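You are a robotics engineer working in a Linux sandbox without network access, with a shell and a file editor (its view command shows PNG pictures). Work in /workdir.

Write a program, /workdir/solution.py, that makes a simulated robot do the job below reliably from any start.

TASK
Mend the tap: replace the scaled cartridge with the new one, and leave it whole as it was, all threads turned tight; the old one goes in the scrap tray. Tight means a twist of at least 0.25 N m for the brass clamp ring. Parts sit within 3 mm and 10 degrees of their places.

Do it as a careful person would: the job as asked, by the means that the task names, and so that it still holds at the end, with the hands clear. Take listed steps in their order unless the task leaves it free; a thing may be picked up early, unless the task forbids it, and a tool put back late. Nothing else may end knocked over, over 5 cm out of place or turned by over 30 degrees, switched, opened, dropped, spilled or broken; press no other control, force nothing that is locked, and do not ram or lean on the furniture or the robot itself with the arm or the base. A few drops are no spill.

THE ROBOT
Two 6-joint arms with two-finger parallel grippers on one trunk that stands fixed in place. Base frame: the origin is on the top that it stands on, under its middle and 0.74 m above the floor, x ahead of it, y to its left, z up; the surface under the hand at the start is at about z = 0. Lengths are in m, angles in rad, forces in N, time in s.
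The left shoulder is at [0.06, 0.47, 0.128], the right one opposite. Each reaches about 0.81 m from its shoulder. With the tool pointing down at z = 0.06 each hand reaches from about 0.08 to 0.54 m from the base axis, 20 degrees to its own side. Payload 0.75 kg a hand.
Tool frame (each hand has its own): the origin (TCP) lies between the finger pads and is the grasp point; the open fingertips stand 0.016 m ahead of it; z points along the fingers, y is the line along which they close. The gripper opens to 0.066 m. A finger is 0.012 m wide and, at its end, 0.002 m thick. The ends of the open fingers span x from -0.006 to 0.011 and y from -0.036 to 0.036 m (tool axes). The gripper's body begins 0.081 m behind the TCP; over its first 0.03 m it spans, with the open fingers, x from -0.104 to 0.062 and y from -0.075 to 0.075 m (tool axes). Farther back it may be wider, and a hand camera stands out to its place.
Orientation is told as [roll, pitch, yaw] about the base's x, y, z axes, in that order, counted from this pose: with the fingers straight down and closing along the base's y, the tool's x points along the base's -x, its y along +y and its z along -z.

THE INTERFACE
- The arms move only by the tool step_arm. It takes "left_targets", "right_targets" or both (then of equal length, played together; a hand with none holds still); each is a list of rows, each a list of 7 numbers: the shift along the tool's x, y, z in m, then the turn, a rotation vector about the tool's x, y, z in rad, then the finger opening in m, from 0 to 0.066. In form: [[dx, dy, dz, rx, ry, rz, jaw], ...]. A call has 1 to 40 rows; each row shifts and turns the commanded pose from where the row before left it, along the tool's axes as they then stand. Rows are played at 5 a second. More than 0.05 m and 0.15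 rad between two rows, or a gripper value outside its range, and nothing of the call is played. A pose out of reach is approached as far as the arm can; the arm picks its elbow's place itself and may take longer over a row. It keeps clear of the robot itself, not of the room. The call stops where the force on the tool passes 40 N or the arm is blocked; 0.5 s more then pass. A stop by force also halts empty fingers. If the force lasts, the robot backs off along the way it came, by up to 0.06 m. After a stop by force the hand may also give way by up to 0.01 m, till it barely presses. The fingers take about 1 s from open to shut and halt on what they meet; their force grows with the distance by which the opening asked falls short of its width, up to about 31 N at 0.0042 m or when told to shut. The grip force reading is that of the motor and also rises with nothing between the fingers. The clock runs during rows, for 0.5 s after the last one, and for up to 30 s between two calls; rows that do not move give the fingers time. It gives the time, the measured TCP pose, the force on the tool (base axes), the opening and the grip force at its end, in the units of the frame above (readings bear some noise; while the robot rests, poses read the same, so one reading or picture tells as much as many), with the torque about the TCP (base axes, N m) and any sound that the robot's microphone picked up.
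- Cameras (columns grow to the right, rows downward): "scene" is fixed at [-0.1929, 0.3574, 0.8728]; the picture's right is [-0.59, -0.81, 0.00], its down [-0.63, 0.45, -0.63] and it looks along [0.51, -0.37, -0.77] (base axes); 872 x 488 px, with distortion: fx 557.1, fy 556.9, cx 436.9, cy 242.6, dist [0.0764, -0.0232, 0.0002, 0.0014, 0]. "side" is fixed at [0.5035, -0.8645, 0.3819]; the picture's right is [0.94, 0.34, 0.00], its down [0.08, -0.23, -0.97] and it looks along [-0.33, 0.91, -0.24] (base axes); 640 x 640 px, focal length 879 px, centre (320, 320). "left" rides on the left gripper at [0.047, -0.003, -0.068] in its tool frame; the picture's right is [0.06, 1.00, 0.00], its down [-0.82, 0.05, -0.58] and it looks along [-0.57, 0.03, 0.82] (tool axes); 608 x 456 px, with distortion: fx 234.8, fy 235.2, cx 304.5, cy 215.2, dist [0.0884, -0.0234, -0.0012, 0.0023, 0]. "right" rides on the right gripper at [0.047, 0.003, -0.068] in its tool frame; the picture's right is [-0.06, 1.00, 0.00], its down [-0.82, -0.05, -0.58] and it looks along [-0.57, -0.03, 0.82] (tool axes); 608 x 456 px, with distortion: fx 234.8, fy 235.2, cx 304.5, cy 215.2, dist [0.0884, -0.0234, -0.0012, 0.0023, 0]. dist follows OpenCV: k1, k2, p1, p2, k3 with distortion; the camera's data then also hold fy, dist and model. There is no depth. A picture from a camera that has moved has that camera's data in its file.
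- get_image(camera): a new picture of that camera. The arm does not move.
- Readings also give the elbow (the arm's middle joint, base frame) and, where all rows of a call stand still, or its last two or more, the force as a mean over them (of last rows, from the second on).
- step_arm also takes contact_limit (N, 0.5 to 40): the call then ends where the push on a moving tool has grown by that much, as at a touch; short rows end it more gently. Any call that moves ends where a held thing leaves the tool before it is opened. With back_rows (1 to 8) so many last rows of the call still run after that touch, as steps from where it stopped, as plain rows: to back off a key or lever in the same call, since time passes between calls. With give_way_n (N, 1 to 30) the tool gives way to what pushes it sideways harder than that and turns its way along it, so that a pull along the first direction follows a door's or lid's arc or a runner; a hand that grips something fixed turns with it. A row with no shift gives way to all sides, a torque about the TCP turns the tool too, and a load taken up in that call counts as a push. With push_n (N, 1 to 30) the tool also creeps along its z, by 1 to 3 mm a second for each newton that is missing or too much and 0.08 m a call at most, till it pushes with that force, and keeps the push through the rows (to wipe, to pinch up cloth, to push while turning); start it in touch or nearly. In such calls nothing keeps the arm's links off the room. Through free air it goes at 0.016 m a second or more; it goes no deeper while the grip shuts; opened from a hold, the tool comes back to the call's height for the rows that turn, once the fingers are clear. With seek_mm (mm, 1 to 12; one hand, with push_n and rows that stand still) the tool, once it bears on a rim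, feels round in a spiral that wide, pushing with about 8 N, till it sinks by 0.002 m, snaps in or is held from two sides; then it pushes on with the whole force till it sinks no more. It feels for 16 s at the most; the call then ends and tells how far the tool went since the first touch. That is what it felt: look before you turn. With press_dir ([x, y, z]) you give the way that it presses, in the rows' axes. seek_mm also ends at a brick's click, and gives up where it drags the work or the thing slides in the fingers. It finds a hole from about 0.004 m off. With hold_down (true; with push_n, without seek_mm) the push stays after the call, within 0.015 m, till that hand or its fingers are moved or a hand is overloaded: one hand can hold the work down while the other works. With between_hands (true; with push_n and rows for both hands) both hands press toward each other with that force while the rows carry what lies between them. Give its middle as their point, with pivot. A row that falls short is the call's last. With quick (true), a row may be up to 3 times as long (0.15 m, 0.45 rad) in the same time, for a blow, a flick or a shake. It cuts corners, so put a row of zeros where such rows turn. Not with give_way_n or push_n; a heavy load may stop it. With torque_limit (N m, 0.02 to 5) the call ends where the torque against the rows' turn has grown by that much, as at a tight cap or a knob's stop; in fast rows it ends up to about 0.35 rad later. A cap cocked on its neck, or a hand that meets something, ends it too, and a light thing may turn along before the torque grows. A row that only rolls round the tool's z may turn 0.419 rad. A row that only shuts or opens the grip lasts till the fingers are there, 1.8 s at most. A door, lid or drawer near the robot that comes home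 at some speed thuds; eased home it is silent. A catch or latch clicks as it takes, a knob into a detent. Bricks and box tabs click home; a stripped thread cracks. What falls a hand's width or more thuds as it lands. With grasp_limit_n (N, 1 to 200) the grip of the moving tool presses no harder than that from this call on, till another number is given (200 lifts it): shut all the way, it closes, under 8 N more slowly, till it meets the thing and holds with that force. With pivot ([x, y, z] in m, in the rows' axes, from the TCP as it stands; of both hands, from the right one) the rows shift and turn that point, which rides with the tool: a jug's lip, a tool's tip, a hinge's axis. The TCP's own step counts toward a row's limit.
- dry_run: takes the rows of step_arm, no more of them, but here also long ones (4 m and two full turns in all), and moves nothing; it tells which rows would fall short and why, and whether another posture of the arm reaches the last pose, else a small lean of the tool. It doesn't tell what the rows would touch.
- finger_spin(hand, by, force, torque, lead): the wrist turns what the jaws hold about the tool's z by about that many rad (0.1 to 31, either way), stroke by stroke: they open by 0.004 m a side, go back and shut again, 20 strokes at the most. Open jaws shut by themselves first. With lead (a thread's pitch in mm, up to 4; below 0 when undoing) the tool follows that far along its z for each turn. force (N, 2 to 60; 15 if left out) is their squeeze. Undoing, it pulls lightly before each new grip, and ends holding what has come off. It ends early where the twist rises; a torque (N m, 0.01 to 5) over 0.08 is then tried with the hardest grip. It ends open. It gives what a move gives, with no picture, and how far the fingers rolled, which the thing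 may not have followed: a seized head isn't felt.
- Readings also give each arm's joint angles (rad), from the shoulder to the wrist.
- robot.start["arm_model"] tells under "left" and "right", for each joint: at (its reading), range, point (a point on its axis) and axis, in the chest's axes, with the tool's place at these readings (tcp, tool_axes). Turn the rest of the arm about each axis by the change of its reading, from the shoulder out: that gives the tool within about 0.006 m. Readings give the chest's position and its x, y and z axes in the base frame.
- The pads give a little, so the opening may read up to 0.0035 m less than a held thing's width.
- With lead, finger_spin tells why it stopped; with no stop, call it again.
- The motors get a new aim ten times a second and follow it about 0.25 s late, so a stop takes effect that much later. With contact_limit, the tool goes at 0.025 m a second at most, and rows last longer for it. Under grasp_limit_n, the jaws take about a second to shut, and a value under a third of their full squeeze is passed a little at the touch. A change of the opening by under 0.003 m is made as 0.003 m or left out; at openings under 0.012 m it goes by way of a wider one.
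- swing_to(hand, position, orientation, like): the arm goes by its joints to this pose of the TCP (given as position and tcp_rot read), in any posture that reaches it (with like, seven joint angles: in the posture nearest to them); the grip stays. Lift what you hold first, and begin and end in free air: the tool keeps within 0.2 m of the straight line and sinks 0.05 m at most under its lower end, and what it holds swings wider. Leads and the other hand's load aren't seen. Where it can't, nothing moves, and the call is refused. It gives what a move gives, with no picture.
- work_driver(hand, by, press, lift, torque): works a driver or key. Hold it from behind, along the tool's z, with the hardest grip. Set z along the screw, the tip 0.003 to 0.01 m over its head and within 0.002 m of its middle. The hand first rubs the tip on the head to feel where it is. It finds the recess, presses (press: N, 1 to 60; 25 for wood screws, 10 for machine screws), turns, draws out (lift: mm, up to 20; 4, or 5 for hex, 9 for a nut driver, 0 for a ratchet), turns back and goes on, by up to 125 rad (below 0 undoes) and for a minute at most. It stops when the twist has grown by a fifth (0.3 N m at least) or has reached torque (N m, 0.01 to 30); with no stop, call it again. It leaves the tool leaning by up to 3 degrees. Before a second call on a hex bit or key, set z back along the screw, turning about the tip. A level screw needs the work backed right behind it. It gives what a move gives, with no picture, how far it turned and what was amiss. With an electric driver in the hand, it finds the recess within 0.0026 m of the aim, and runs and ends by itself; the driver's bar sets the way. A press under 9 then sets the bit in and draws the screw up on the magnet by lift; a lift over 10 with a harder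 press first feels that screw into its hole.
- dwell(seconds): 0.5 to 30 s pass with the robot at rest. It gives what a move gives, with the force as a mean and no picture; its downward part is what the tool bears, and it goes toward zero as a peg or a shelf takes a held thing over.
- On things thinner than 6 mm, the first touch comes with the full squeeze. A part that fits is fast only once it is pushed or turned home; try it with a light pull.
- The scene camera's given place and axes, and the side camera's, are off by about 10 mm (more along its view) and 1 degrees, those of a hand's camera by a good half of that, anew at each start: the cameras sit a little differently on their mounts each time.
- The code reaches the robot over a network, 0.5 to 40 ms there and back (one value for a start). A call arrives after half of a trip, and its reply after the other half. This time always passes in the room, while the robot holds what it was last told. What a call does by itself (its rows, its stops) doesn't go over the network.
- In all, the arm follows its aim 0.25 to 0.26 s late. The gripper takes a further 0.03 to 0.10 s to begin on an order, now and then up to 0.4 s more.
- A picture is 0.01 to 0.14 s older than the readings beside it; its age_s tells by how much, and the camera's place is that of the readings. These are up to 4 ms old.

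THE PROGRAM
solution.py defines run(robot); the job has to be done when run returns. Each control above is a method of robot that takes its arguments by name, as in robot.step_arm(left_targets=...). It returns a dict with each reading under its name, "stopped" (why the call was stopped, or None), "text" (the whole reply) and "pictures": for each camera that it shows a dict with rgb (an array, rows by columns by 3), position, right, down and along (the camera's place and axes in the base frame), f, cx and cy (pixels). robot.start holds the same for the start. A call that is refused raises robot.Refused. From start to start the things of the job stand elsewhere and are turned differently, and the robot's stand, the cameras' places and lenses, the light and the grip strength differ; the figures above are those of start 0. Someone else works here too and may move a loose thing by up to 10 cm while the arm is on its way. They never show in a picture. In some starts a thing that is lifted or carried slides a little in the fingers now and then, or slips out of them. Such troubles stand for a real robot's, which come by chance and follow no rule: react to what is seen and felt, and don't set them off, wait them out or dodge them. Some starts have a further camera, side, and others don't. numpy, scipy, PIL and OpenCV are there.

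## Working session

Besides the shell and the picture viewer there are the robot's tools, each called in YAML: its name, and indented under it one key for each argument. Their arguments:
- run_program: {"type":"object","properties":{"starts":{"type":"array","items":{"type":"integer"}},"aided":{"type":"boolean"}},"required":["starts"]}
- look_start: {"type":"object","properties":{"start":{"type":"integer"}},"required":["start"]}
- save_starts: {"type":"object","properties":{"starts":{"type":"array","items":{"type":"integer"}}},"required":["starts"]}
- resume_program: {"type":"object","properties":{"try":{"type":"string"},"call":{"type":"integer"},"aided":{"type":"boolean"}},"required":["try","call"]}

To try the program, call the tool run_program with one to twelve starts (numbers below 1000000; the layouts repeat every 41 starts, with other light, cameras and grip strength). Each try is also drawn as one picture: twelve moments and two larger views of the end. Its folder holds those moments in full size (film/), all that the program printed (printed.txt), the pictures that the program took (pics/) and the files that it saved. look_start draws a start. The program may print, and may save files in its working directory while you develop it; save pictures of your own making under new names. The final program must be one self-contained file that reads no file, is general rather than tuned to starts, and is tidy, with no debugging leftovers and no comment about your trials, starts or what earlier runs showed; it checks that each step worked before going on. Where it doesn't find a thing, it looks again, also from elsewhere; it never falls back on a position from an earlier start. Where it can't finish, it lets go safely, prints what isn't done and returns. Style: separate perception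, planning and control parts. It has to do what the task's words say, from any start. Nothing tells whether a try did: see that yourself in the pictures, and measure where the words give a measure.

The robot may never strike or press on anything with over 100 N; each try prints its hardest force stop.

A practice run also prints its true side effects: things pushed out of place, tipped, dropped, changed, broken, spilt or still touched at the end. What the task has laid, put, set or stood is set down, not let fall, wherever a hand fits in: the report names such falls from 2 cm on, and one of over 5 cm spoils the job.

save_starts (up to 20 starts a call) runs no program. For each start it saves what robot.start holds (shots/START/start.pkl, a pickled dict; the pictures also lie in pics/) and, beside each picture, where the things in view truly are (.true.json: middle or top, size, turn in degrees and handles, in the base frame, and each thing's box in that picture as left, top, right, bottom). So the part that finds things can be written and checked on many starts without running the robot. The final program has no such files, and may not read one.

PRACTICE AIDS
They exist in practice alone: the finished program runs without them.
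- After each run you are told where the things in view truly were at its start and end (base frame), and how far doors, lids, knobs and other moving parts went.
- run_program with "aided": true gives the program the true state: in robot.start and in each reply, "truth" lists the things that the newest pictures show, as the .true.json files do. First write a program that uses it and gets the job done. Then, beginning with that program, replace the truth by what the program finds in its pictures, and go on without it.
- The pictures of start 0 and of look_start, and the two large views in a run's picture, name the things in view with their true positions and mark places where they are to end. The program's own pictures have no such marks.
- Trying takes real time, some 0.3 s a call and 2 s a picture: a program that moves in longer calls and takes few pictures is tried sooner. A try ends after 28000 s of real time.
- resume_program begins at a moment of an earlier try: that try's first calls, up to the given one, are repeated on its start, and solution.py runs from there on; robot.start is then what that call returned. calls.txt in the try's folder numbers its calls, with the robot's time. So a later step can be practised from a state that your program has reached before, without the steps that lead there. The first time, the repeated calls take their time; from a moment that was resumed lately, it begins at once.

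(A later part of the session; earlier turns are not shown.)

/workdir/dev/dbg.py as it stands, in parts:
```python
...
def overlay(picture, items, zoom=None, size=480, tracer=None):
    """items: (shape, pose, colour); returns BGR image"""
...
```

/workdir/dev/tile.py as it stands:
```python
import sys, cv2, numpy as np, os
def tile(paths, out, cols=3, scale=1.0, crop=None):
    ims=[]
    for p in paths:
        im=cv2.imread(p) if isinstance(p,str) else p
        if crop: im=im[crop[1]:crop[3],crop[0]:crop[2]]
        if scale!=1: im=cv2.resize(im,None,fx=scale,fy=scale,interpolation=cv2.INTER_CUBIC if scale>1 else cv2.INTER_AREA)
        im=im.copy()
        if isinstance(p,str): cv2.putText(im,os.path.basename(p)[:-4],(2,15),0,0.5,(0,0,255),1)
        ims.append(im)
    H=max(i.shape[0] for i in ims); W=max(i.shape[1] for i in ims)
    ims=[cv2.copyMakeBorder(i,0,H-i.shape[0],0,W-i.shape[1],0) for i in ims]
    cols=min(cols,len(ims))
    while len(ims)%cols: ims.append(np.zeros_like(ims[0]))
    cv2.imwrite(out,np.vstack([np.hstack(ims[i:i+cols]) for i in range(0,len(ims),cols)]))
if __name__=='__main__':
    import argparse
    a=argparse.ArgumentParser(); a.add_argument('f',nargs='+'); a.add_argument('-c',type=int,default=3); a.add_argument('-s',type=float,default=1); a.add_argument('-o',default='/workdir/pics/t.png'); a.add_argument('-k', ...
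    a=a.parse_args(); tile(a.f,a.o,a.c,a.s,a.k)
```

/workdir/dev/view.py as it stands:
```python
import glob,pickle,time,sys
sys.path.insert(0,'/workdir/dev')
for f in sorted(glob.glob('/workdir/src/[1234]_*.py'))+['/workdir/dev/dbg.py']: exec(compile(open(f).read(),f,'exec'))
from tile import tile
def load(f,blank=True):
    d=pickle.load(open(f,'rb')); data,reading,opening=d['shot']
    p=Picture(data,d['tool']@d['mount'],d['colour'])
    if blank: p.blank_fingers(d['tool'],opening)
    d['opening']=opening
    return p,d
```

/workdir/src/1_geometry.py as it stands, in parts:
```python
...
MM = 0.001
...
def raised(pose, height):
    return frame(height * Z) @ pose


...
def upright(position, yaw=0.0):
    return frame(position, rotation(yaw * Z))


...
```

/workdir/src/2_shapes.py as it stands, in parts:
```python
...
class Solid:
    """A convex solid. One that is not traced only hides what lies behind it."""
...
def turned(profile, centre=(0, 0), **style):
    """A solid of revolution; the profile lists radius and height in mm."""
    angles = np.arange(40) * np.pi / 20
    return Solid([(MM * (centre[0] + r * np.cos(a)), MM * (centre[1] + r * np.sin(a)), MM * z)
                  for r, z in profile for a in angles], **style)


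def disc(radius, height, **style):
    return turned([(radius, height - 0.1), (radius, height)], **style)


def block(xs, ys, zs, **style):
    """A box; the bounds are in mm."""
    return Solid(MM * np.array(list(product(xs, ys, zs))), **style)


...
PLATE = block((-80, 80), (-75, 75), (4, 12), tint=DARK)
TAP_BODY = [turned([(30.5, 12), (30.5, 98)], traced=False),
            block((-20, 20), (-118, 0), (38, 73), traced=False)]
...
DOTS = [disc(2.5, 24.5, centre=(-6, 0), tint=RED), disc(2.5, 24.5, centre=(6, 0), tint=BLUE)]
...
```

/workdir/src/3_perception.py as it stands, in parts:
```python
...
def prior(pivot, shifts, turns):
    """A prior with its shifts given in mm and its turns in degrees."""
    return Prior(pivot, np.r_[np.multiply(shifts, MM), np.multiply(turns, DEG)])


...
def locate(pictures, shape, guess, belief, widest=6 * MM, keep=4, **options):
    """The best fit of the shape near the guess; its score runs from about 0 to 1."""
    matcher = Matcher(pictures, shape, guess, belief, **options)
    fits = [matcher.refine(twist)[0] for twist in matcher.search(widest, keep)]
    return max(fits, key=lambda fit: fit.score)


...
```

run_program:
  starts: [16,41,43,45,51,60,68,69,74,80]
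  aided: true

```text
start 16: the program ran to its end; ended at 120 s after 84 calls; force stops 1, the hardest at 49 N; side effects: tp lever on the floor; picture: runs/017_start16/film.png
truly, at the start (base frame, m): spare basin tap middle [0.244, 0.068, 0.055], turned -107.0 degrees; new cartridge middle [0.133, 0.253, 0.034], turned -165.0 degrees; chrome dome middle [0.263, 0.062, 0.117], turned -107.0 degrees; chrome lever middle [0.225, 0.074, 0.15], turned -107.0 degrees; scrap top [0.211, -0.281, 0.004], turned -112.0 degrees; cartridge board middle [0.279, 0.288, 0.004], turned -96.0 degrees; tap leaflet middle [0.51, 0.016, 0.133], turned -84.0 degrees; scrap tray middle [0.211, -0.281, 0.018], turned -112.0 degrees; blue shorts middle [0.489, -0.349, 0.033], its own corners (two of the hem, then the upper outer ends) [[0.443, -0.339, 0.001], [0.452, -0.469, 0.001], [0.557, -0.467, 0.006], [0.582, -0.319, 0.002]], the middle of its top edge [0.509, -0.425, 0.001], 18% lying open
truly, at the end (base frame, m): spare basin tap middle [0.244, 0.068, 0.055], turned -107.0 degrees; new cartridge middle [0.133, 0.296, 0.034], turned -142.0 degrees; chrome dome middle [0.263, 0.062, 0.117], turned -107.0 degrees; chrome lever middle [-0.02, 0.761, -0.721], turned 104.0 degrees; scaled cartridge middle [0.263, 0.061, 0.118], turned -107.0 degrees; scrap top [0.211, -0.281, 0.004], turned -112.0 degrees; cartridge board middle [0.279, 0.288, 0.004], turned -96.0 degrees; scrap tray middle [0.211, -0.281, 0.018], turned -112.0 degrees; blue shorts middle [0.489, -0.349, 0.033], its own corners (two of the hem, then the upper outer ends) [[0.443, -0.339, 0.001], [0.452, -0.469, 0.001], [0.557, -0.467, 0.006], [0.582, -0.319, 0.002]], the middle of its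 top edge [0.509, -0.425, 0.001], 18% lying open

start 41: the program ran to its end; ended at 219 s after 162 calls; force stops 1, the hardest at 46 N; side effects: tp lever on the floor; picture: runs/017_start41/film.png
truly, at the start (base frame, m): spare basin tap middle [0.226, 0.099, 0.055], turned -75.0 degrees; new cartridge middle [0.302, 0.354, 0.042], turned -153.0 degrees; chrome dome middle [0.245, 0.105, 0.117], turned -75.0 degrees; chrome lever middle [0.207, 0.094, 0.15], turned -75.0 degrees; scrap top [0.244, -0.141, 0.004], turned -81.0 degrees; cartridge board middle [0.257, 0.362, 0.004], turned -61.0 degrees; tap leaflet middle [0.527, 0.162, 0.133], turned -81.0 degrees; blue shorts middle [0.539, -0.299, 0.033], its own corners (two of the hem, then the upper outer ends) [[0.493, -0.289, 0.001], [0.502, -0.419, 0.001], [0.607, -0.417, 0.006], [0.632, -0.269, 0.002]], the middle of its top edge [0.559, -0.375, 0.001], 18% lying open
truly, at the end (base frame, m): spare basin tap middle [0.226, 0.1, 0.055], turned -75.0 degrees; new cartridge middle [0.121, 0.235, 0.034], turned 174.0 degrees; brass clamp ring middle [0.245, 0.105, 0.113], turned -75.0 degrees; chrome dome middle [0.302, 0.499, 0.019], turned 25.0 degrees; chrome lever middle [0.354, 0.788, -0.728], turned -145.0 degrees; scaled cartridge middle [0.246, 0.103, 0.118], turned -75.0 degrees; scrap top [0.244, -0.141, 0.004], turned -81.0 degrees; cartridge board middle [0.257, 0.362, 0.004], turned -61.0 degrees; blue shorts middle [0.539, -0.299, 0.033], its own corners (two of the hem, then the upper outer ends) [[0.493, -0.289, 0.001], [0.502, -0.419, 0.001], [0.607, -0.417, 0.006], [0.632, -0.269, 0.002]], the middle of its top edge [0.559, -0.375, 0.001], 18% lying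 open; tap leaflet middle [0.527, 0.162, 0.133], turned -81.0 degrees; scrap tray middle [0.244, -0.141, 0.018], turned -81.0 degrees
truly, parts that move: iron heat dial turns from 0 (shut) to 270 (open) degrees: 0 at the start, 0 to 0 on the way, 0 at the end

start 43: the program ran to its end; ended at 123 s after 85 calls; force stops 1, the hardest at 69 N; side effects: none; picture: runs/017_start43/film.png
truly, at the start (base frame, m): spare basin tap middle [0.191, 0.034, 0.055], turned -76.0 degrees; new cartridge middle [0.3, 0.222, 0.042], turned -152.0 degrees; chrome dome middle [0.21, 0.039, 0.117], turned -76.0 degrees; chrome lever middle [0.172, 0.029, 0.15], turned -76.0 degrees; scrap top [0.303, -0.281, 0.004], turned -118.0 degrees; cartridge board middle [0.296, 0.266, 0.004], turned -111.0 degrees; tap leaflet middle [0.553, 0.013, 0.133], turned -83.0 degrees; scrap tray middle [0.303, -0.281, 0.018], turned -118.0 degrees
truly, at the end (base frame, m): spare basin tap middle [0.192, 0.035, 0.055], turned -75.0 degrees; new cartridge middle [0.127, 0.242, 0.034], turned -162.0 degrees; chrome dome middle [0.211, 0.041, 0.117], turned -75.0 degrees; chrome lever middle [0.22, 0.593, 0.144], turned -30.0 degrees; scaled cartridge middle [0.211, 0.039, 0.118], turned -75.0 degrees; scrap top [0.303, -0.281, 0.004], turned -118.0 degrees; cartridge board middle [0.296, 0.266, 0.004], turned -111.0 degrees; scrap tray middle [0.303, -0.281, 0.018], turned -118.0 degrees; blue shorts middle [0.539, -0.399, 0.033], its own corners (two of the hem, then the upper outer ends) [[0.493, -0.389, 0.001], [0.502, -0.519, 0.001], [0.607, -0.517, 0.006], [0.632, -0.369, 0.002]], the middle of its top edge [0.559, -0.475, 0.001], 18% lying open
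truly, parts that move: iron heat dial turns from 0 (shut) to 270 (open) degrees: 0 at the start, 0 to 0 on the way, 0 at the end

start 45: the program ran to its end; ended at 210 s after 151 calls; force stops 1, the hardest at 40 N; side effects: tp lever on the floor; picture: runs/017_start45/film.png
truly, at the start (base frame, m): spare basin tap middle [0.24, 0.024, 0.055], turned -59.0 degrees; new cartridge middle [0.209, 0.283, 0.034], turned 9.0 degrees; chrome dome middle [0.258, 0.034, 0.117], turned -59.0 degrees; chrome lever middle [0.224, 0.014, 0.15], turned -59.0 degrees; scrap top [0.291, -0.23, 0.004], turned -70.0 degrees; tap leaflet middle [0.528, 0.16, 0.133], turned -75.0 degrees; scrap tray middle [0.291, -0.23, 0.018], turned -70.0 degrees; cartridge board middle [0.278, 0.39, 0.004], turned -82.0 degrees; blue shorts middle [0.539, -0.299, 0.033], its own corners (two of the hem, then the upper outer ends) [[0.493, -0.289, 0.001], [0.502, -0.419, 0.001], [0.607, -0.417, 0.006], [0.632, -0.269, 0.002]], the middle of its top edge [0.559, -0.375, 0.001], 18% lying open
truly, at the end (base frame, m): spare basin tap middle [0.24, 0.024, 0.055], turned -59.0 degrees; new cartridge middle [0.117, 0.239, 0.034], turned -3.0 degrees; brass clamp ring middle [0.258, 0.034, 0.113], turned -59.0 degrees; chrome dome middle [0.301, 0.5, 0.019], turned 16.0 degrees; chrome lever middle [0.886, 0.749, -0.731], turned -21.0 degrees; scaled cartridge middle [0.258, 0.033, 0.118], turned -59.0 degrees; scrap top [0.291, -0.23, 0.004], turned -70.0 degrees; cartridge board middle [0.278, 0.39, 0.004], turned -82.0 degrees; scrap tray middle [0.291, -0.23, 0.018], turned -70.0 degrees; blue shorts middle [0.539, -0.299, 0.033], its own corners (two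 of the hem, then the upper outer ends) [[0.493, -0.289, 0.001], [0.502, -0.419, 0.001], [0.607, -0.417, 0.006], [0.632, -0.269, 0.002]], the middle of its top edge [0.559, -0.375, 0.001], 18% lying open; tap leaflet middle [0.528, 0.16, 0.133], turned -75.0 degrees; folded red shorts middle [0.168, 0.042, -0.166], turned -89.0 degrees

start 51: the program ran to its end; ended at 234 s after 166 calls; force stops 1, the hardest at 47 N; side effects: tp lever on the floor; picture: runs/017_start51/film.png
truly, at the start (base frame, m): spare basin tap middle [0.189, 0.057, 0.055], turned -61.0 degrees; new cartridge middle [0.378, 0.311, 0.034], turned 14.0 degrees; chrome dome middle [0.207, 0.067, 0.117], turned -61.0 degrees; chrome lever middle [0.172, 0.048, 0.15], turned -61.0 degrees; scrap top [0.32, -0.229, 0.004], turned -74.0 degrees; scrap tray middle [0.32, -0.229, 0.018], turned -74.0 degrees; cartridge board middle [0.259, 0.378, 0.004], turned -73.0 degrees; tap leaflet middle [0.578, 0.042, 0.133], turned -91.0 degrees; blue shorts middle [0.539, -0.299, 0.033], its own corners (two of the hem, then the upper outer ends) [[0.493, -0.289, 0.001], [0.502, -0.419, 0.001], [0.607, -0.417, 0.006], [0.632, -0.269, 0.002]], the middle of its top edge [0.559, -0.375, 0.001], 18% lying open
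truly, at the end (base frame, m): spare basin tap middle [0.189, 0.057, 0.055], turned -61.0 degrees; new cartridge middle [0.118, 0.239, 0.034], turned -19.0 degrees; brass clamp ring middle [0.207, 0.067, 0.113], turned -61.0 degrees; chrome dome middle [0.301, 0.498, 0.019], turned 18.0 degrees; chrome lever middle [0.604, 0.723, -0.728], turned 34.0 degrees; scaled cartridge middle [0.208, 0.066, 0.118], turned -61.0 degrees; scrap top [0.32, -0.229, 0.004], turned -74.0 degrees; cartridge board middle [0.259, 0.378, 0.004], turned -73.0 degrees; scrap tray middle [0.32, -0.229, 0.018], turned -74.0 degrees; blue shorts middle [0.539, -0.299, 0.033], its own corners (two of the hem, then the upper outer ends) [[0.493, -0.289, 0.001], [0.502, -0.419, 0.001], [0.607, -0.417, 0.006], [0.632, -0.269, 0.002]], the middle of its top edge [0.559, -0.375, 0.001], 18% lying open
truly, parts that move: iron heat dial turns from 0 (shut) to 270 (open) degrees: 0 at the start, 0 to 0 on the way, 0 at the end

start 60: the program ran to its end; ended at 126 s after 87 calls; force stops 1, the hardest at 52 N; side effects: tp lever on the floor; picture: runs/017_start60/film.png
truly, at the start (base frame, m): spare basin tap middle [0.239, 0.031, 0.055], turned -67.0 degrees; new cartridge middle [0.214, 0.365, 0.042], turned 13.0 degrees; chrome dome middle [0.258, 0.038, 0.117], turned -67.0 degrees; chrome lever middle [0.222, 0.023, 0.15], turned -67.0 degrees; scrap top [0.218, -0.273, 0.004], turned -117.0 degrees; tap leaflet middle [0.5, 0.054, 0.133], turned -82.0 degrees; cartridge board middle [0.22, 0.309, 0.004], turned -63.0 degrees; scrap tray middle [0.218, -0.273, 0.018], turned -117.0 degrees; blue shorts middle [0.489, -0.349, 0.033], its own corners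 (two of the hem, then the upper outer ends) [[0.443, -0.339, 0.001], [0.452, -0.469, 0.001], [0.557, -0.467, 0.006], [0.582, -0.319, 0.002]], the middle of its top edge [0.509, -0.425, 0.001], 18% lying open
truly, at the end (base frame, m): spare basin tap middle [0.24, 0.031, 0.055], turned -67.0 degrees; new cartridge middle [0.109, 0.237, 0.034], turned -3.0 degrees; chrome dome middle [0.258, 0.039, 0.117], turned -67.0 degrees; chrome lever middle [-0.072, 0.994, -0.731], turned -109.0 degrees; scaled cartridge middle [0.259, 0.037, 0.118], turned -67.0 degrees; scrap top [0.218, -0.273, 0.004], turned -117.0 degrees; cartridge board middle [0.22, 0.309, 0.004], turned -63.0 degrees; scrap tray middle [0.218, -0.273, 0.018], turned -117.0 degrees; blue shorts middle [0.489, -0.349, 0.033], its own corners (two of the hem, then the upper outer ends) [[0.443, -0.339, 0.001], [0.452, -0.469, 0.001], [0.557, -0.467, 0.006], [0.582, -0.319, 0.002]], the middle of its top edge [0.509, -0.425, 0.001], 18% lying open

start 68: the program ran to its end; ended at 125 s after 86 calls; force stops 1, the hardest at 50 N; side effects: none; picture: runs/017_start68/film.png
truly, at the start (base frame, m): spare basin tap middle [0.202, 0.018, 0.055], turned -76.0 degrees; new cartridge middle [0.177, 0.351, 0.034], turned -128.0 degrees; chrome dome middle [0.221, 0.023, 0.117], turned -76.0 degrees; chrome lever middle [0.183, 0.013, 0.15], turned -76.0 degrees; scrap top [0.274, -0.263, 0.004], turned -118.0 degrees; tap leaflet middle [0.54, 0.083, 0.133], turned -77.0 degrees; scrap tray middle [0.274, -0.263, 0.018], turned -118.0 degrees; cartridge board middle [0.297, 0.362, 0.004], turned -75.0 degrees; blue shorts middle [0.539, -0.299, 0.033], its own corners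 (two of the hem, then the upper outer ends) [[0.493, -0.289, 0.001], [0.502, -0.419, 0.001], [0.607, -0.417, 0.006], [0.632, -0.269, 0.002]], the middle of its top edge [0.559, -0.375, 0.001], 18% lying open
truly, at the end (base frame, m): spare basin tap middle [0.202, 0.019, 0.055], turned -76.0 degrees; new cartridge middle [0.132, 0.242, 0.034], turned -136.0 degrees; chrome dome middle [0.221, 0.024, 0.117], turned -76.0 degrees; chrome lever middle [0.247, 0.586, 0.009], turned -34.0 degrees; scaled cartridge middle [0.222, 0.023, 0.118], turned -76.0 degrees; scrap top [0.274, -0.263, 0.004], turned -118.0 degrees; cartridge board middle [0.297, 0.362, 0.004], turned -75.0 degrees; scrap tray middle [0.274, -0.263, 0.018], turned -118.0 degrees; blue shorts middle [0.539, -0.299, 0.033], its own corners (two of the hem, then the upper outer ends) [[0.493, -0.289, 0.001], [0.502, -0.419, 0.001], [0.607, -0.417, 0.006], [0.632, -0.269, 0.002]], the middle of its top edge [0.559, -0.375, 0.001], 18% lying open
truly, parts that move: iron heat dial turns from 0 (shut) to 270 (open) degrees: 0 at the start, 0 to 0 on the way, 0 at the end

start 69: the program ran to its end; ended at 132 s after 89 calls; force stops 1, the hardest at 47 N; side effects: tp lever on the floor; picture: runs/017_start69/film.png
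truly, at the start (base frame, m): spare basin tap middle [0.234, 0.017, 0.055], turned -60.0 degrees; new cartridge middle [0.266, 0.344, 0.042], turned 79.0 degrees; chrome dome middle [0.251, 0.027, 0.117], turned -60.0 degrees; chrome lever middle [0.217, 0.007, 0.15], turned -60.0 degrees; scrap top [0.23, -0.233, 0.004], turned -128.0 degrees; tap leaflet middle [0.513, 0.049, 0.133], turned -90.0 degrees; cartridge board middle [0.234, 0.309, 0.004], turned -88.0 degrees; scrap tray middle [0.23, -0.233, 0.018], turned -128.0 degrees; blue shorts middle [0.489, -0.349, 0.033], its own corners (two of the hem, then the upper outer ends) [[0.443, -0.339, 0.001], [0.452, -0.469, 0.001], [0.557, -0.467, 0.006], [0.582, -0.319, 0.002]], the middle of its top edge [0.509, -0.425, 0.001], 18% lying open
truly, at the end (base frame, m): spare basin tap middle [0.234, 0.017, 0.055], turned -60.0 degrees; new cartridge middle [0.122, 0.242, 0.034], turned 54.0 degrees; chrome dome middle [0.251, 0.027, 0.117], turned -60.0 degrees; chrome lever middle [0.128, 0.629, -0.731], turned 141.0 degrees; scaled cartridge middle [0.252, 0.026, 0.118], turned -60.0 degrees; scrap top [0.23, -0.233, 0.004], turned -128.0 degrees; cartridge board middle [0.234, 0.309, 0.004], turned -88.0 degrees; blue shorts middle [0.489, -0.349, 0.033], its own corners (two of the hem, then the upper outer ends) [[0.443, -0.339, 0.001], [0.452, -0.469, 0.001], [0.557, -0.467, 0.006], [0.582, -0.319, 0.002]], the middle of its top edge [0.509, -0.425, 0.001], 18% lying open; scrap tray middle [0.23, -0.233, 0.018], turned -128.0 degrees

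start 74: the program ran to its end; ended at 217 s after 166 calls; force stops 1, the hardest at 45 N; side effects: none; picture: runs/017_start74/film.png
truly, at the start (base frame, m): spare basin tap middle [0.197, 0.079, 0.055], turned -132.0 degrees; new cartridge middle [0.335, 0.247, 0.034], turned -122.0 degrees; chrome dome middle [0.211, 0.066, 0.117], turned -132.0 degrees; chrome lever middle [0.182, 0.092, 0.15], turned -132.0 degrees; scrap top [0.264, -0.23, 0.004], turned -101.0 degrees; cartridge board middle [0.292, 0.346, 0.004], turned -89.0 degrees; tap leaflet middle [0.532, 0.107, 0.133], turned -76.0 degrees; scrap tray middle [0.264, -0.23, 0.018], turned -101.0 degrees; blue shorts middle [0.539, -0.299, 0.033], its own corners (two of the hem, then the upper outer ends) [[0.493, -0.289, 0.001], [0.502, -0.419, 0.001], [0.607, -0.417, 0.006], [0.632, -0.269, 0.002]], the middle of its top edge [0.559, -0.375, 0.001], 18% lying open
truly, at the end (base frame, m): spare basin tap middle [0.197, 0.079, 0.055], turned -132.0 degrees; new cartridge middle [0.118, 0.232, 0.034], turned -139.0 degrees; brass clamp ring middle [0.211, 0.066, 0.113], turned -132.0 degrees; chrome dome middle [0.3, 0.495, 0.019], turned -67.0 degrees; chrome lever middle [0.157, 0.615, 0.017], turned -136.0 degrees; scaled cartridge middle [0.21, 0.065, 0.118], turned -132.0 degrees; scrap top [0.264, -0.23, 0.004], turned -101.0 degrees; cartridge board middle [0.292, 0.346, 0.004], turned -89.0 degrees; scrap tray middle [0.264, -0.23, 0.018], turned -101.0 degrees; blue shorts middle [0.539, -0.299, 0.033], its own corners (two of the hem, then the upper outer ends) [[0.493, -0.289, 0.001], [0.502, -0.419, 0.001], [0.607, -0.417, 0.006], [0.632, -0.269,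 0.002]], the middle of its top edge [0.559, -0.375, 0.001], 18% lying open
truly, parts that move: iron heat dial turns from 0 (shut) to 270 (open) degrees: 0 at the start, 0 to 0 on the way, 0 at the end

start 80: the program ran to its end; ended at 67 s after 39 calls; force stops 2, the hardest at 60 N; side effects: none; picture: runs/017_start80/film.png
truly, at the start (base frame, m): spare basin tap middle [0.187, 0.048, 0.055], turned -111.0 degrees; new cartridge middle [0.321, 0.342, 0.042], turned -38.0 degrees; chrome dome middle [0.206, 0.041, 0.117], turned -111.0 degrees; chrome lever middle [0.169, 0.055, 0.15], turned -111.0 degrees; scrap top [0.237, -0.242, 0.004], turned -70.0 degrees; cartridge board middle [0.27, 0.308, 0.004], turned -76.0 degrees; tap leaflet middle [0.525, 0.051, 0.133], turned -85.0 degrees; scrap tray middle [0.237, -0.242, 0.018], turned -70.0 degrees; blue shorts middle [0.539, -0.299, 0.033], its own corners (two of the hem, then the upper outer ends) [[0.493, -0.289, 0.001], [0.502, -0.419, 0.001], [0.607, -0.417, 0.006], [0.632, -0.269, 0.002]], the middle of its top edge [0.559, -0.375, 0.001], 18% lying open
truly, at the end (base frame, m): spare basin tap middle [0.187, 0.048, 0.055], turned -111.0 degrees; new cartridge middle [0.321, 0.342, 0.042], turned -38.0 degrees; chrome dome middle [0.206, 0.041, 0.117], turned -111.0 degrees; chrome lever middle [0.233, 0.591, 0.009], turned -24.0 degrees; scaled cartridge middle [0.205, 0.039, 0.118], turned -111.0 degrees; scrap top [0.237, -0.242, 0.004], turned -70.0 degrees; iron middle [0.14, 0.87, 0.215], turned 70.0 degrees; cartridge board middle [0.27, 0.308, 0.004], turned -76.0 degrees; scrap tray middle [0.237, -0.242, 0.018], turned -70.0 degrees; blue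 shorts middle [0.539, -0.299, 0.033], its own corners (two of the hem, then the upper outer ends) [[0.493, -0.289, 0.001], [0.502, -0.419, 0.001], [0.607, -0.417, 0.006], [0.632, -0.269, 0.002]], the middle of its top edge [0.559, -0.375, 0.001], 18% lying open
k = carry(name, G, P, high if k == 0 else 0.12); G = P
  File "solution.py", line 881, in carry
    A.settle(raised(G, 0.04), tries=1); A.shoot(); A.settle(G, tries=2); A.relax(); A.grip(0); A.shoot(); r0, t0 = rel(name); out = []
                                                   ~~~~~~~~^^^^^^^^^^^^
  File "solution.py", line 762, in settle
    self.move(pose, speed, slack=0.7 * within)
    ~~~~~~~~~^^^^^^^^^^^^^^^^^^^^^^^^^^^^^^^^^
  File "solution.py", line 753, in move
    raise Trouble(f'the {self.side} arm was stopped on its way')
<run_path>.Trouble: the left arm was stopped on its way
```

```bash
cd /workdir; for d in runs/017_*; do echo == $d; grep -v "mount" $d/dev.txt | cut -c1-260 | sed 's/\[ */[/g; s/  */ /g'; done
```

```text
== runs/017_start16
#30 STOP step_arm stopped in row 8 (left hand): the force on the tool passed its limit at 49 N (the readings are from after the stop); the commanded pose is now the measured one []
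#35 chrome lever SLIP phase 4 from grip [-13. 559. -93.] ['[0 1 1]/0', '[0 0 0]/0', '[-1 0 0]/0', '[0 2 0]/1'] chrome lever [-0.02, 0.761, -0.721] yaw 104.0 tilt 7 z [-0.741, -0.701]
#54 new cartridge [-1 0 0]/0 [-1 0 0]/0 [-1 0 0]/0 [0 1 1]/1 [0 0 0]/1
#69 new cartridge [0 1 0]/0 [0 1 0]/0 [0 1 0]/0 [0 1 1]/1 [0 1 0]/0
#78 STOP step_arm stopped in row 6 (left hand): the held thing left the tool; the commanded pose is now the measured one []
#83 new cartridge SLIP phase 1 from grip [-1. 1. 60.] ['[1 1 0]/0'] new cartridge [0.133, 0.296, 0.034] yaw -142.0 tilt 0 z [0.0, 0.068]
== runs/017_start41
#34 chrome lever [0 0 -1]/1 [-1 1 -1]/0 [-1 1 0]/0 [1 6 -1]/0 [0 6 0]/1
#49 chrome lever [1 0 0]/11 [1 0 0]/11 [1 -1 0]/10 [2 -3 3]/14 [2 -3 2]/13
#60 STOP step_arm stopped in row 4 (left hand): the force on the tool passed its limit at 46 N (the readings are from after the stop); the commanded pose is now the measured one []
#65 chrome lever SLIP phase 4 from grip [-48. 117. 68.] ['[0 -1 3]/14', '[0 -1 2]/14', '[1 -2 2]/13', '[-2 2 2]/13'] chrome lever [0.354, 0.788, -0.728] yaw -145.0 tilt 180 z [-0.74, -0.716]
#82 chrome dome [0 0 0]/1 [0 1 0]/0 [0 0 0]/0 [3 5 -1]/1 [2 5 0]/0
#97 chrome dome [0 1 0]/0 [0 1 0]/1 [1 2 0]/0 [1 1 0]/1 [0 1 0]/0
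#112 chrome dome [0 1 0]/0 [0 0 -1]/0 [0 0 0]/0 [1 0 -1]/0 [1 0 0]/0
#130 new cartridge [0 0 0]/0 [0 0 0]/0 [0 0 -1]/0 [-2 -3 0]/1 [-4 -3 0]/1
#145 new cartridge [1 0 0]/0 [1 -1 0]/0 [1 0 0]/0 [2 0 0]/0 [2 0 0]/0
#161 new cartridge [1 0 0]/0 [0 1 0]/0 [0 1 0]/0 [0 1 0]/0 [-1 1 0]/0
== runs/017_start43
#30 STOP step_arm stopped in row 5 (left hand): the force on the tool passed its limit at 69 N (the readings are from after the stop); the commanded pose is now the measured one []
#35 chrome lever SLIP phase 4 from grip [50. 589. 0.] ['[-1 1 0]/0', '[-1 1 0]/0', '[0 0 1]/0', '[3 7 3]/0'] chrome lever [0.22, 0.593, 0.144] yaw -30.0 tilt 23 z [0.108, 0.18]
#54 new cartridge [0 0 0]/1 [0 0 -1]/1 [0 1 0]/1 [-2 -1 0]/0 [-2 -2 0]/1
#69 new cartridge [0 0 0]/0 [0 -1 0]/0 [0 1 0]/0 [1 -1 0]/0 [1 -1 0]/0
#84 new cartridge [0 -1 1]/0 [0 0 0]/0 [0 0 0]/0 [-1 1 0]/0 [-1 0 0]/0
== runs/017_start45
#36 chrome lever [0 0 0]/0 [0 0 0]/0 [0 1 0]/0 [-1 -2 -1]/1 [-2 -2 0]/1
#52 chrome lever [0 -1 1]/18 [1 -1 0]/18 [0 0 0]/19 [0 -2 0]/19 [-1 -2 0]/19
#64 STOP step_arm stopped in row 4 (left hand): the force on the tool passed its limit at 40 N (the readings are from after the stop); the commanded pose is now the measured one []
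#69 chrome lever SLIP phase 4 from grip [-48. 119. 68.] ['[0 0 0]/10', '[1 0 0]/11', '[1 0 0]/10', '[2 -2 3]/14'] chrome lever [0.886, 0.749, -0.731] yaw -21.0 tilt 10 z [-0.754, -0.708]
#86 chrome dome [1 0 1]/0 [0 0 1]/0 [0 0 1]/1 [-1 -1 1]/2 [-1 -1 1]/1
#102 chrome dome [0 0 0]/1 [1 0 0]/1 [1 0 0]/0 [1 0 0]/0 [0 0 -1]/0
#118 chrome dome [-1 0 0]/0 [-1 0 0]/0 [0 0 0]/0 [0 0 0]/0 [-1 0 0]/0
#137 new cartridge [0 1 1]/0 [1 1 1]/1 [1 1 0]/0 [0 1 0]/0 [0 0 0]/1
#145 STOP step_arm stopped in row 6 (left hand): the held thing left the tool; the commanded pose is now the measured one []
#150 new cartridge SLIP phase 1 from grip [-1. -1. 55.] ['[0 0 -1]/0'] new cartridge [0.117, 0.239, 0.034] yaw -3.0 tilt 0 z [0.0, 0.068]
== runs/017_start51
#36 chrome lever [0 0 0]/0 [0 1 -1]/0 [0 0 0]/0 [-3 -2 -1]/1 [-3 -2 -2]/1
#52 chrome lever [0 1 -1]/21 [1 0 0]/21 [0 0 0]/21 [0 2 -1]/21 [-1 2 -1]/21
#64 STOP step_arm stopped in row 4 (left hand): the force on the tool passed its limit at 47 N (the readings are from after the stop); the commanded pose is now the measured one []
#69 chrome lever SLIP phase 4 from grip [-48. 117. 64.] ['[1 0 1]/10', '[0 0 0]/10', '[1 0 1]/10', '[2 -2 1]/11'] chrome lever [0.604, 0.723, -0.728] yaw 34.0 tilt 180 z [-0.74, -0.716]
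#86 chrome dome [1 0 0]/0 [0 -1 0]/0 [0 -1 0]/0 [-3 -2 -1]/2 [-4 -1 -1]/1
#101 chrome dome [0 0 0]/1 [0 0 -1]/1 [-1 0 -1]/1 [0 -1 0]/0 [-1 0 0]/1
#116 chrome dome [0 -1 0]/0 [0 0 0]/0 [0 0 0]/0 [0 1 0]/0 [1 1 0]/0
#135 new cartridge [0 0 0]/1 [1 0 0]/1 [1 0 0]/0 [3 0 2]/0 [3 1 1]/0
#150 new cartridge [0 0 0]/0 [0 0 0]/0 [0 0 0]/0 [0 0 0]/1 [0 0 0]/0
#165 new cartridge [0 0 0]/0 [0 -1 0]/0 [0 -1 0]/0 [1 0 0]/1 [1 0 1]/0
== runs/017_start60
#30 STOP step_arm stopped in row 8 (left hand): the force on the tool passed its limit at 52 N (the readings are from after the stop); the commanded pose is now the measured one []
#35 chrome lever SLIP phase 4 from grip [-22. 577. -92.] ['[0 0 0]/0', '[-1 0 0]/0', '[-1 0 0]/0', '[1 1 0]/1'] chrome lever [-0.072, 0.994, -0.731] yaw -109.0 tilt 10 z [-0.754, -0.708]
#54 new cartridge [-1 0 0]/1 [-1 0 0]/1 [0 1 0]/0 [0 0 -1]/1 [-1 0 -1]/1
#70 new cartridge [-1 0 -1]/0 [0 1 0]/0 [0 1 0]/0 [0 0 1]/0 [0 1 1]/0
#86 new cartridge [0 0 0]/0 [-1 1 0]/0 [-1 1 0]/0 [0 1 2]/0 [-1 0 2]/0
== runs/017_start68
#30 STOP step_arm stopped in row 8 (left hand): the force on the tool passed its limit at 50 N (the readings are from after the stop); the commanded pose is now the measured one []
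#35 chrome lever SLIP phase 4 from grip [44. 606. -92.] ['[0 0 0]/0', '[0 0 0]/0', '[0 0 0]/0', '[0 3 2]/0'] chrome lever [0.247, 0.586, 0.009] yaw -34.0 tilt 10 z [-0.014, 0.032]
#53 new cartridge [-1 0 0]/1 [0 1 0]/2 [0 0 0]/1 [-1 1 0]/1 [0 1 0]/0
#69 new cartridge [0 0 0]/0 [0 1 0]/0 [0 0 0]/0 [0 0 0]/0 [0 0 0]/0
#85 new cartridge [0 0 0]/0 [-1 0 0]/0 [-1 0 0]/0 [0 1 0]/0 [0 0 1]/1
== runs/017_start69
#32 STOP step_arm stopped in row 7 (left hand): the force on the tool passed its limit at 47 N (the readings are from after the stop); the commanded pose is now the measured one []
#37 chrome lever SLIP phase 4 from grip [5. 592. -93.] ['[0 0 0]/0', '[0 0 1]/0', '[0 0 0]/0', '[0 1 0]/1'] chrome lever [0.128, 0.629, -0.731] yaw 141.0 tilt 10 z [-0.754, -0.708]
#56 new cartridge [0 0 0]/1 [1 0 0]/1 [0 0 0]/0 [-1 0 -1]/1 [0 -1 -1]/1
#72 new cartridge [-1 0 -1]/1 [-1 0 -1]/1 [-1 0 0]/0 [-1 1 -1]/0 [0 0 0]/0
#88 new cartridge [1 0 0]/1 [1 0 0]/1 [1 1 0]/0 [1 0 -1]/0 [0 0 0]/0
== runs/017_start74
#34 chrome lever [1 0 1]/1 [0 0 0]/1 [0 0 0]/1 [0 3 -1]/2 [-2 3 0]/1
#50 chrome lever [0 0 0]/10 [1 0 0]/10 [0 0 0]/10 [2 -1 1]/10 [1 -1 1]/10
#62 STOP step_arm stopped in row 4 (left hand): the force on the tool passed its limit at 45 N (the readings are from after the stop); the commanded pose is now the measured one []
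#67 chrome lever SLIP phase 4 from grip [-50. 122. 43.] ['[0 0 0]/10', '[0 0 0]/10', '[1 -1 0]/11', '[-2 1 0]/10'] chrome lever [0.157, 0.615, 0.017] yaw -136.0 tilt 90 z [-0.01, 0.044]
#84 chrome dome [-1 1 0]/1 [0 1 0]/1 [0 0 0]/0 [0 2 -1]/1 [-1 3 -1]/1
#100 chrome dome [0 0 0]/0 [0 -1 0]/0 [1 0 0]/0 [0 0 0]/0 [0 -1 0]/0
#116 chrome dome [1 0 0]/0 [1 0 0]/0 [1 -1 0]/0 [2 0 0]/1 [1 0 0]/0
#135 new cartridge [0 0 1]/0 [0 0 0]/0 [0 -1 0]/0 [0 -3 1]/1 [0 -2 1]/1
#150 new cartridge [0 0 -1]/0 [0 0 0]/0 [1 -1 0]/0 [1 0 0]/0 [0 -1 0]/0
#165 new cartridge [-1 0 1]/0 [-1 0 0]/0 [0 0 0]/0 [0 0 0]/0 [0 1 0]/0
== runs/017_start80
#31 STOP step_arm stopped in row 4 (left hand): the force on the tool passed its limit at 60 N (the readings are from after the stop); the commanded pose is now the measured one []
#35 chrome lever [0 0 0]/0 [1 0 0]/0 [0 0 0]/0 [-4 -6 0]/2 [-4 -8 -1]/2
#38 STOP step_arm stopped in row 3 (left hand): the force on the tool passed its limit at 45 N (the readings are from after the stop); the commanded pose is now the measured one []
#39 Traceback (most recent call last):
 File "solution.py", line 848, in run
 try: experiment(spy)
 ~~~~~~~~~~^^^^^
 File "solution.py", line 900, in experiment
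 if cycles('chrome lever', at(0.158, best_yaw((90, -90)), 0.002), [(0.25, 0.62), (0.27, 0.52), (0.22, 0.64)], 0.020, 0.22):
 ~~~~~~^^^^^^^^^^^^^^^^^^^^^^^^^^^^^^^^^^^^^^^^^^^^^^^^^^^^^^^^^^^^^^^^^^^^^^^^^^^^^^^^^^^^^^^^^^^^^^^^^^^^^^^^^^^^^^^^
 File "solution.py", line 897, in cycles
 ok = carry(name, G, P, high if k == 0 else 0.12); G = P
 File "solution.py", line 881, in carry
 A.settle(raised(G, 0.04), tries=1); A.shoot(); A.settle(G, tries=2); A.relax(); A.grip(0); A.shoot(); r0, t0 = rel(name); out = []
 ~~~~~~~~^^^^^^^^^^^^
 File "solution.py", line 762, in settle
 self.move(pose, speed, slack=0.7 * within)
 ~~~~~~~~~^^^^^^^^^^^^^^^^^^^^^^^^^^^^^^^^^
 File "solution.py", line 753, in move
 raise Trouble(f'the {self.side} arm was stopped on its way')
<run_path>.Trouble: the left arm was stopped on its way
```

```bash
cd /workdir; cat > dev/c1.py <<'E'
exec(open('/workdir/dev/view.py').read())
def first(run,name,k=0): return sorted(glob.glob(f'/workdir/runs/{run}/*_{name}.pkl'))[k]
LEVER=[turned([(21,0),(21,21),(19,24.4)],creases=True), Solid(MM*np.array([(sx*w,y,z) for sx in(-1,1) for w,y,zs in((13,-17,(12,21)),(11,-100,(17,24))) for z in zs])), *DOTS]
DOME=[turned([(29,0),(29,22),(27.5,28),(24,33.5),(19,37),(16,38)]), disc(16,38.1)]
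RING=[turned([(25,0),(25,24)],creases=True),disc(12.5,24.1)]
CART=[turned([(17.5,0),(17.5,38)],creases=True),turned([(11.5,38),(11.5,48)],creases=True),block((-4.5,4.5),(-4.5,4.5),(48,68),creases=True),block((17,20.5),(-3.75,3.75),(20,38),creases=True)]
NECK=[turned([(22.5,98),(22.5,110)],creases=True),disc(18,110.1)]
G=(0,255,0); ims=[]
def tapfix(p,T):
    return locate([p],[PLATE,*TAP_BODY,turned([(32,98),(32,165)],traced=False),block((-15,15),(-102,0),(151,162),traced=False)],T,prior(T,(2,2,.2),(.1,.1,1.5))).pose
def show(f,items,size=420):
    p,d=load(f); T=d['tap']; ims.append(overlay(p,[(s,raised(T,z*MM),G) for s,z in items],True,size))
show(first('015_start14','at',0),[(LEVER,138)]); show(first('016_start16','at',0),[(LEVER,138)])
show(first('015_start14','above',1),[(DOME,98)]); show(first('015_start36','at',1),[(DOME,98)])
show(first('015_start14','at',2),[(CART[1:3],84),(RING,101)]); show(first('016_start25','above',3),[(NECK,0),(CART,84)]); show(first('016_start25','at',3),[(NECK,0),(CART,84)])
p,d=load(first('016_start25','neck',2)); T=d['tap']; ims.append(overlay(p,[(NECK,T,G),(CART,upright(d['tool'][:3,3]+d['tool'][:3,2]*.045+d['tool'][:3,0]*.002,np.radians(39)),G)],True,420))
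tile(ims,'/workdir/pics/t.png',4)
E
python dev/c1.py
```

```text
(no output)
```

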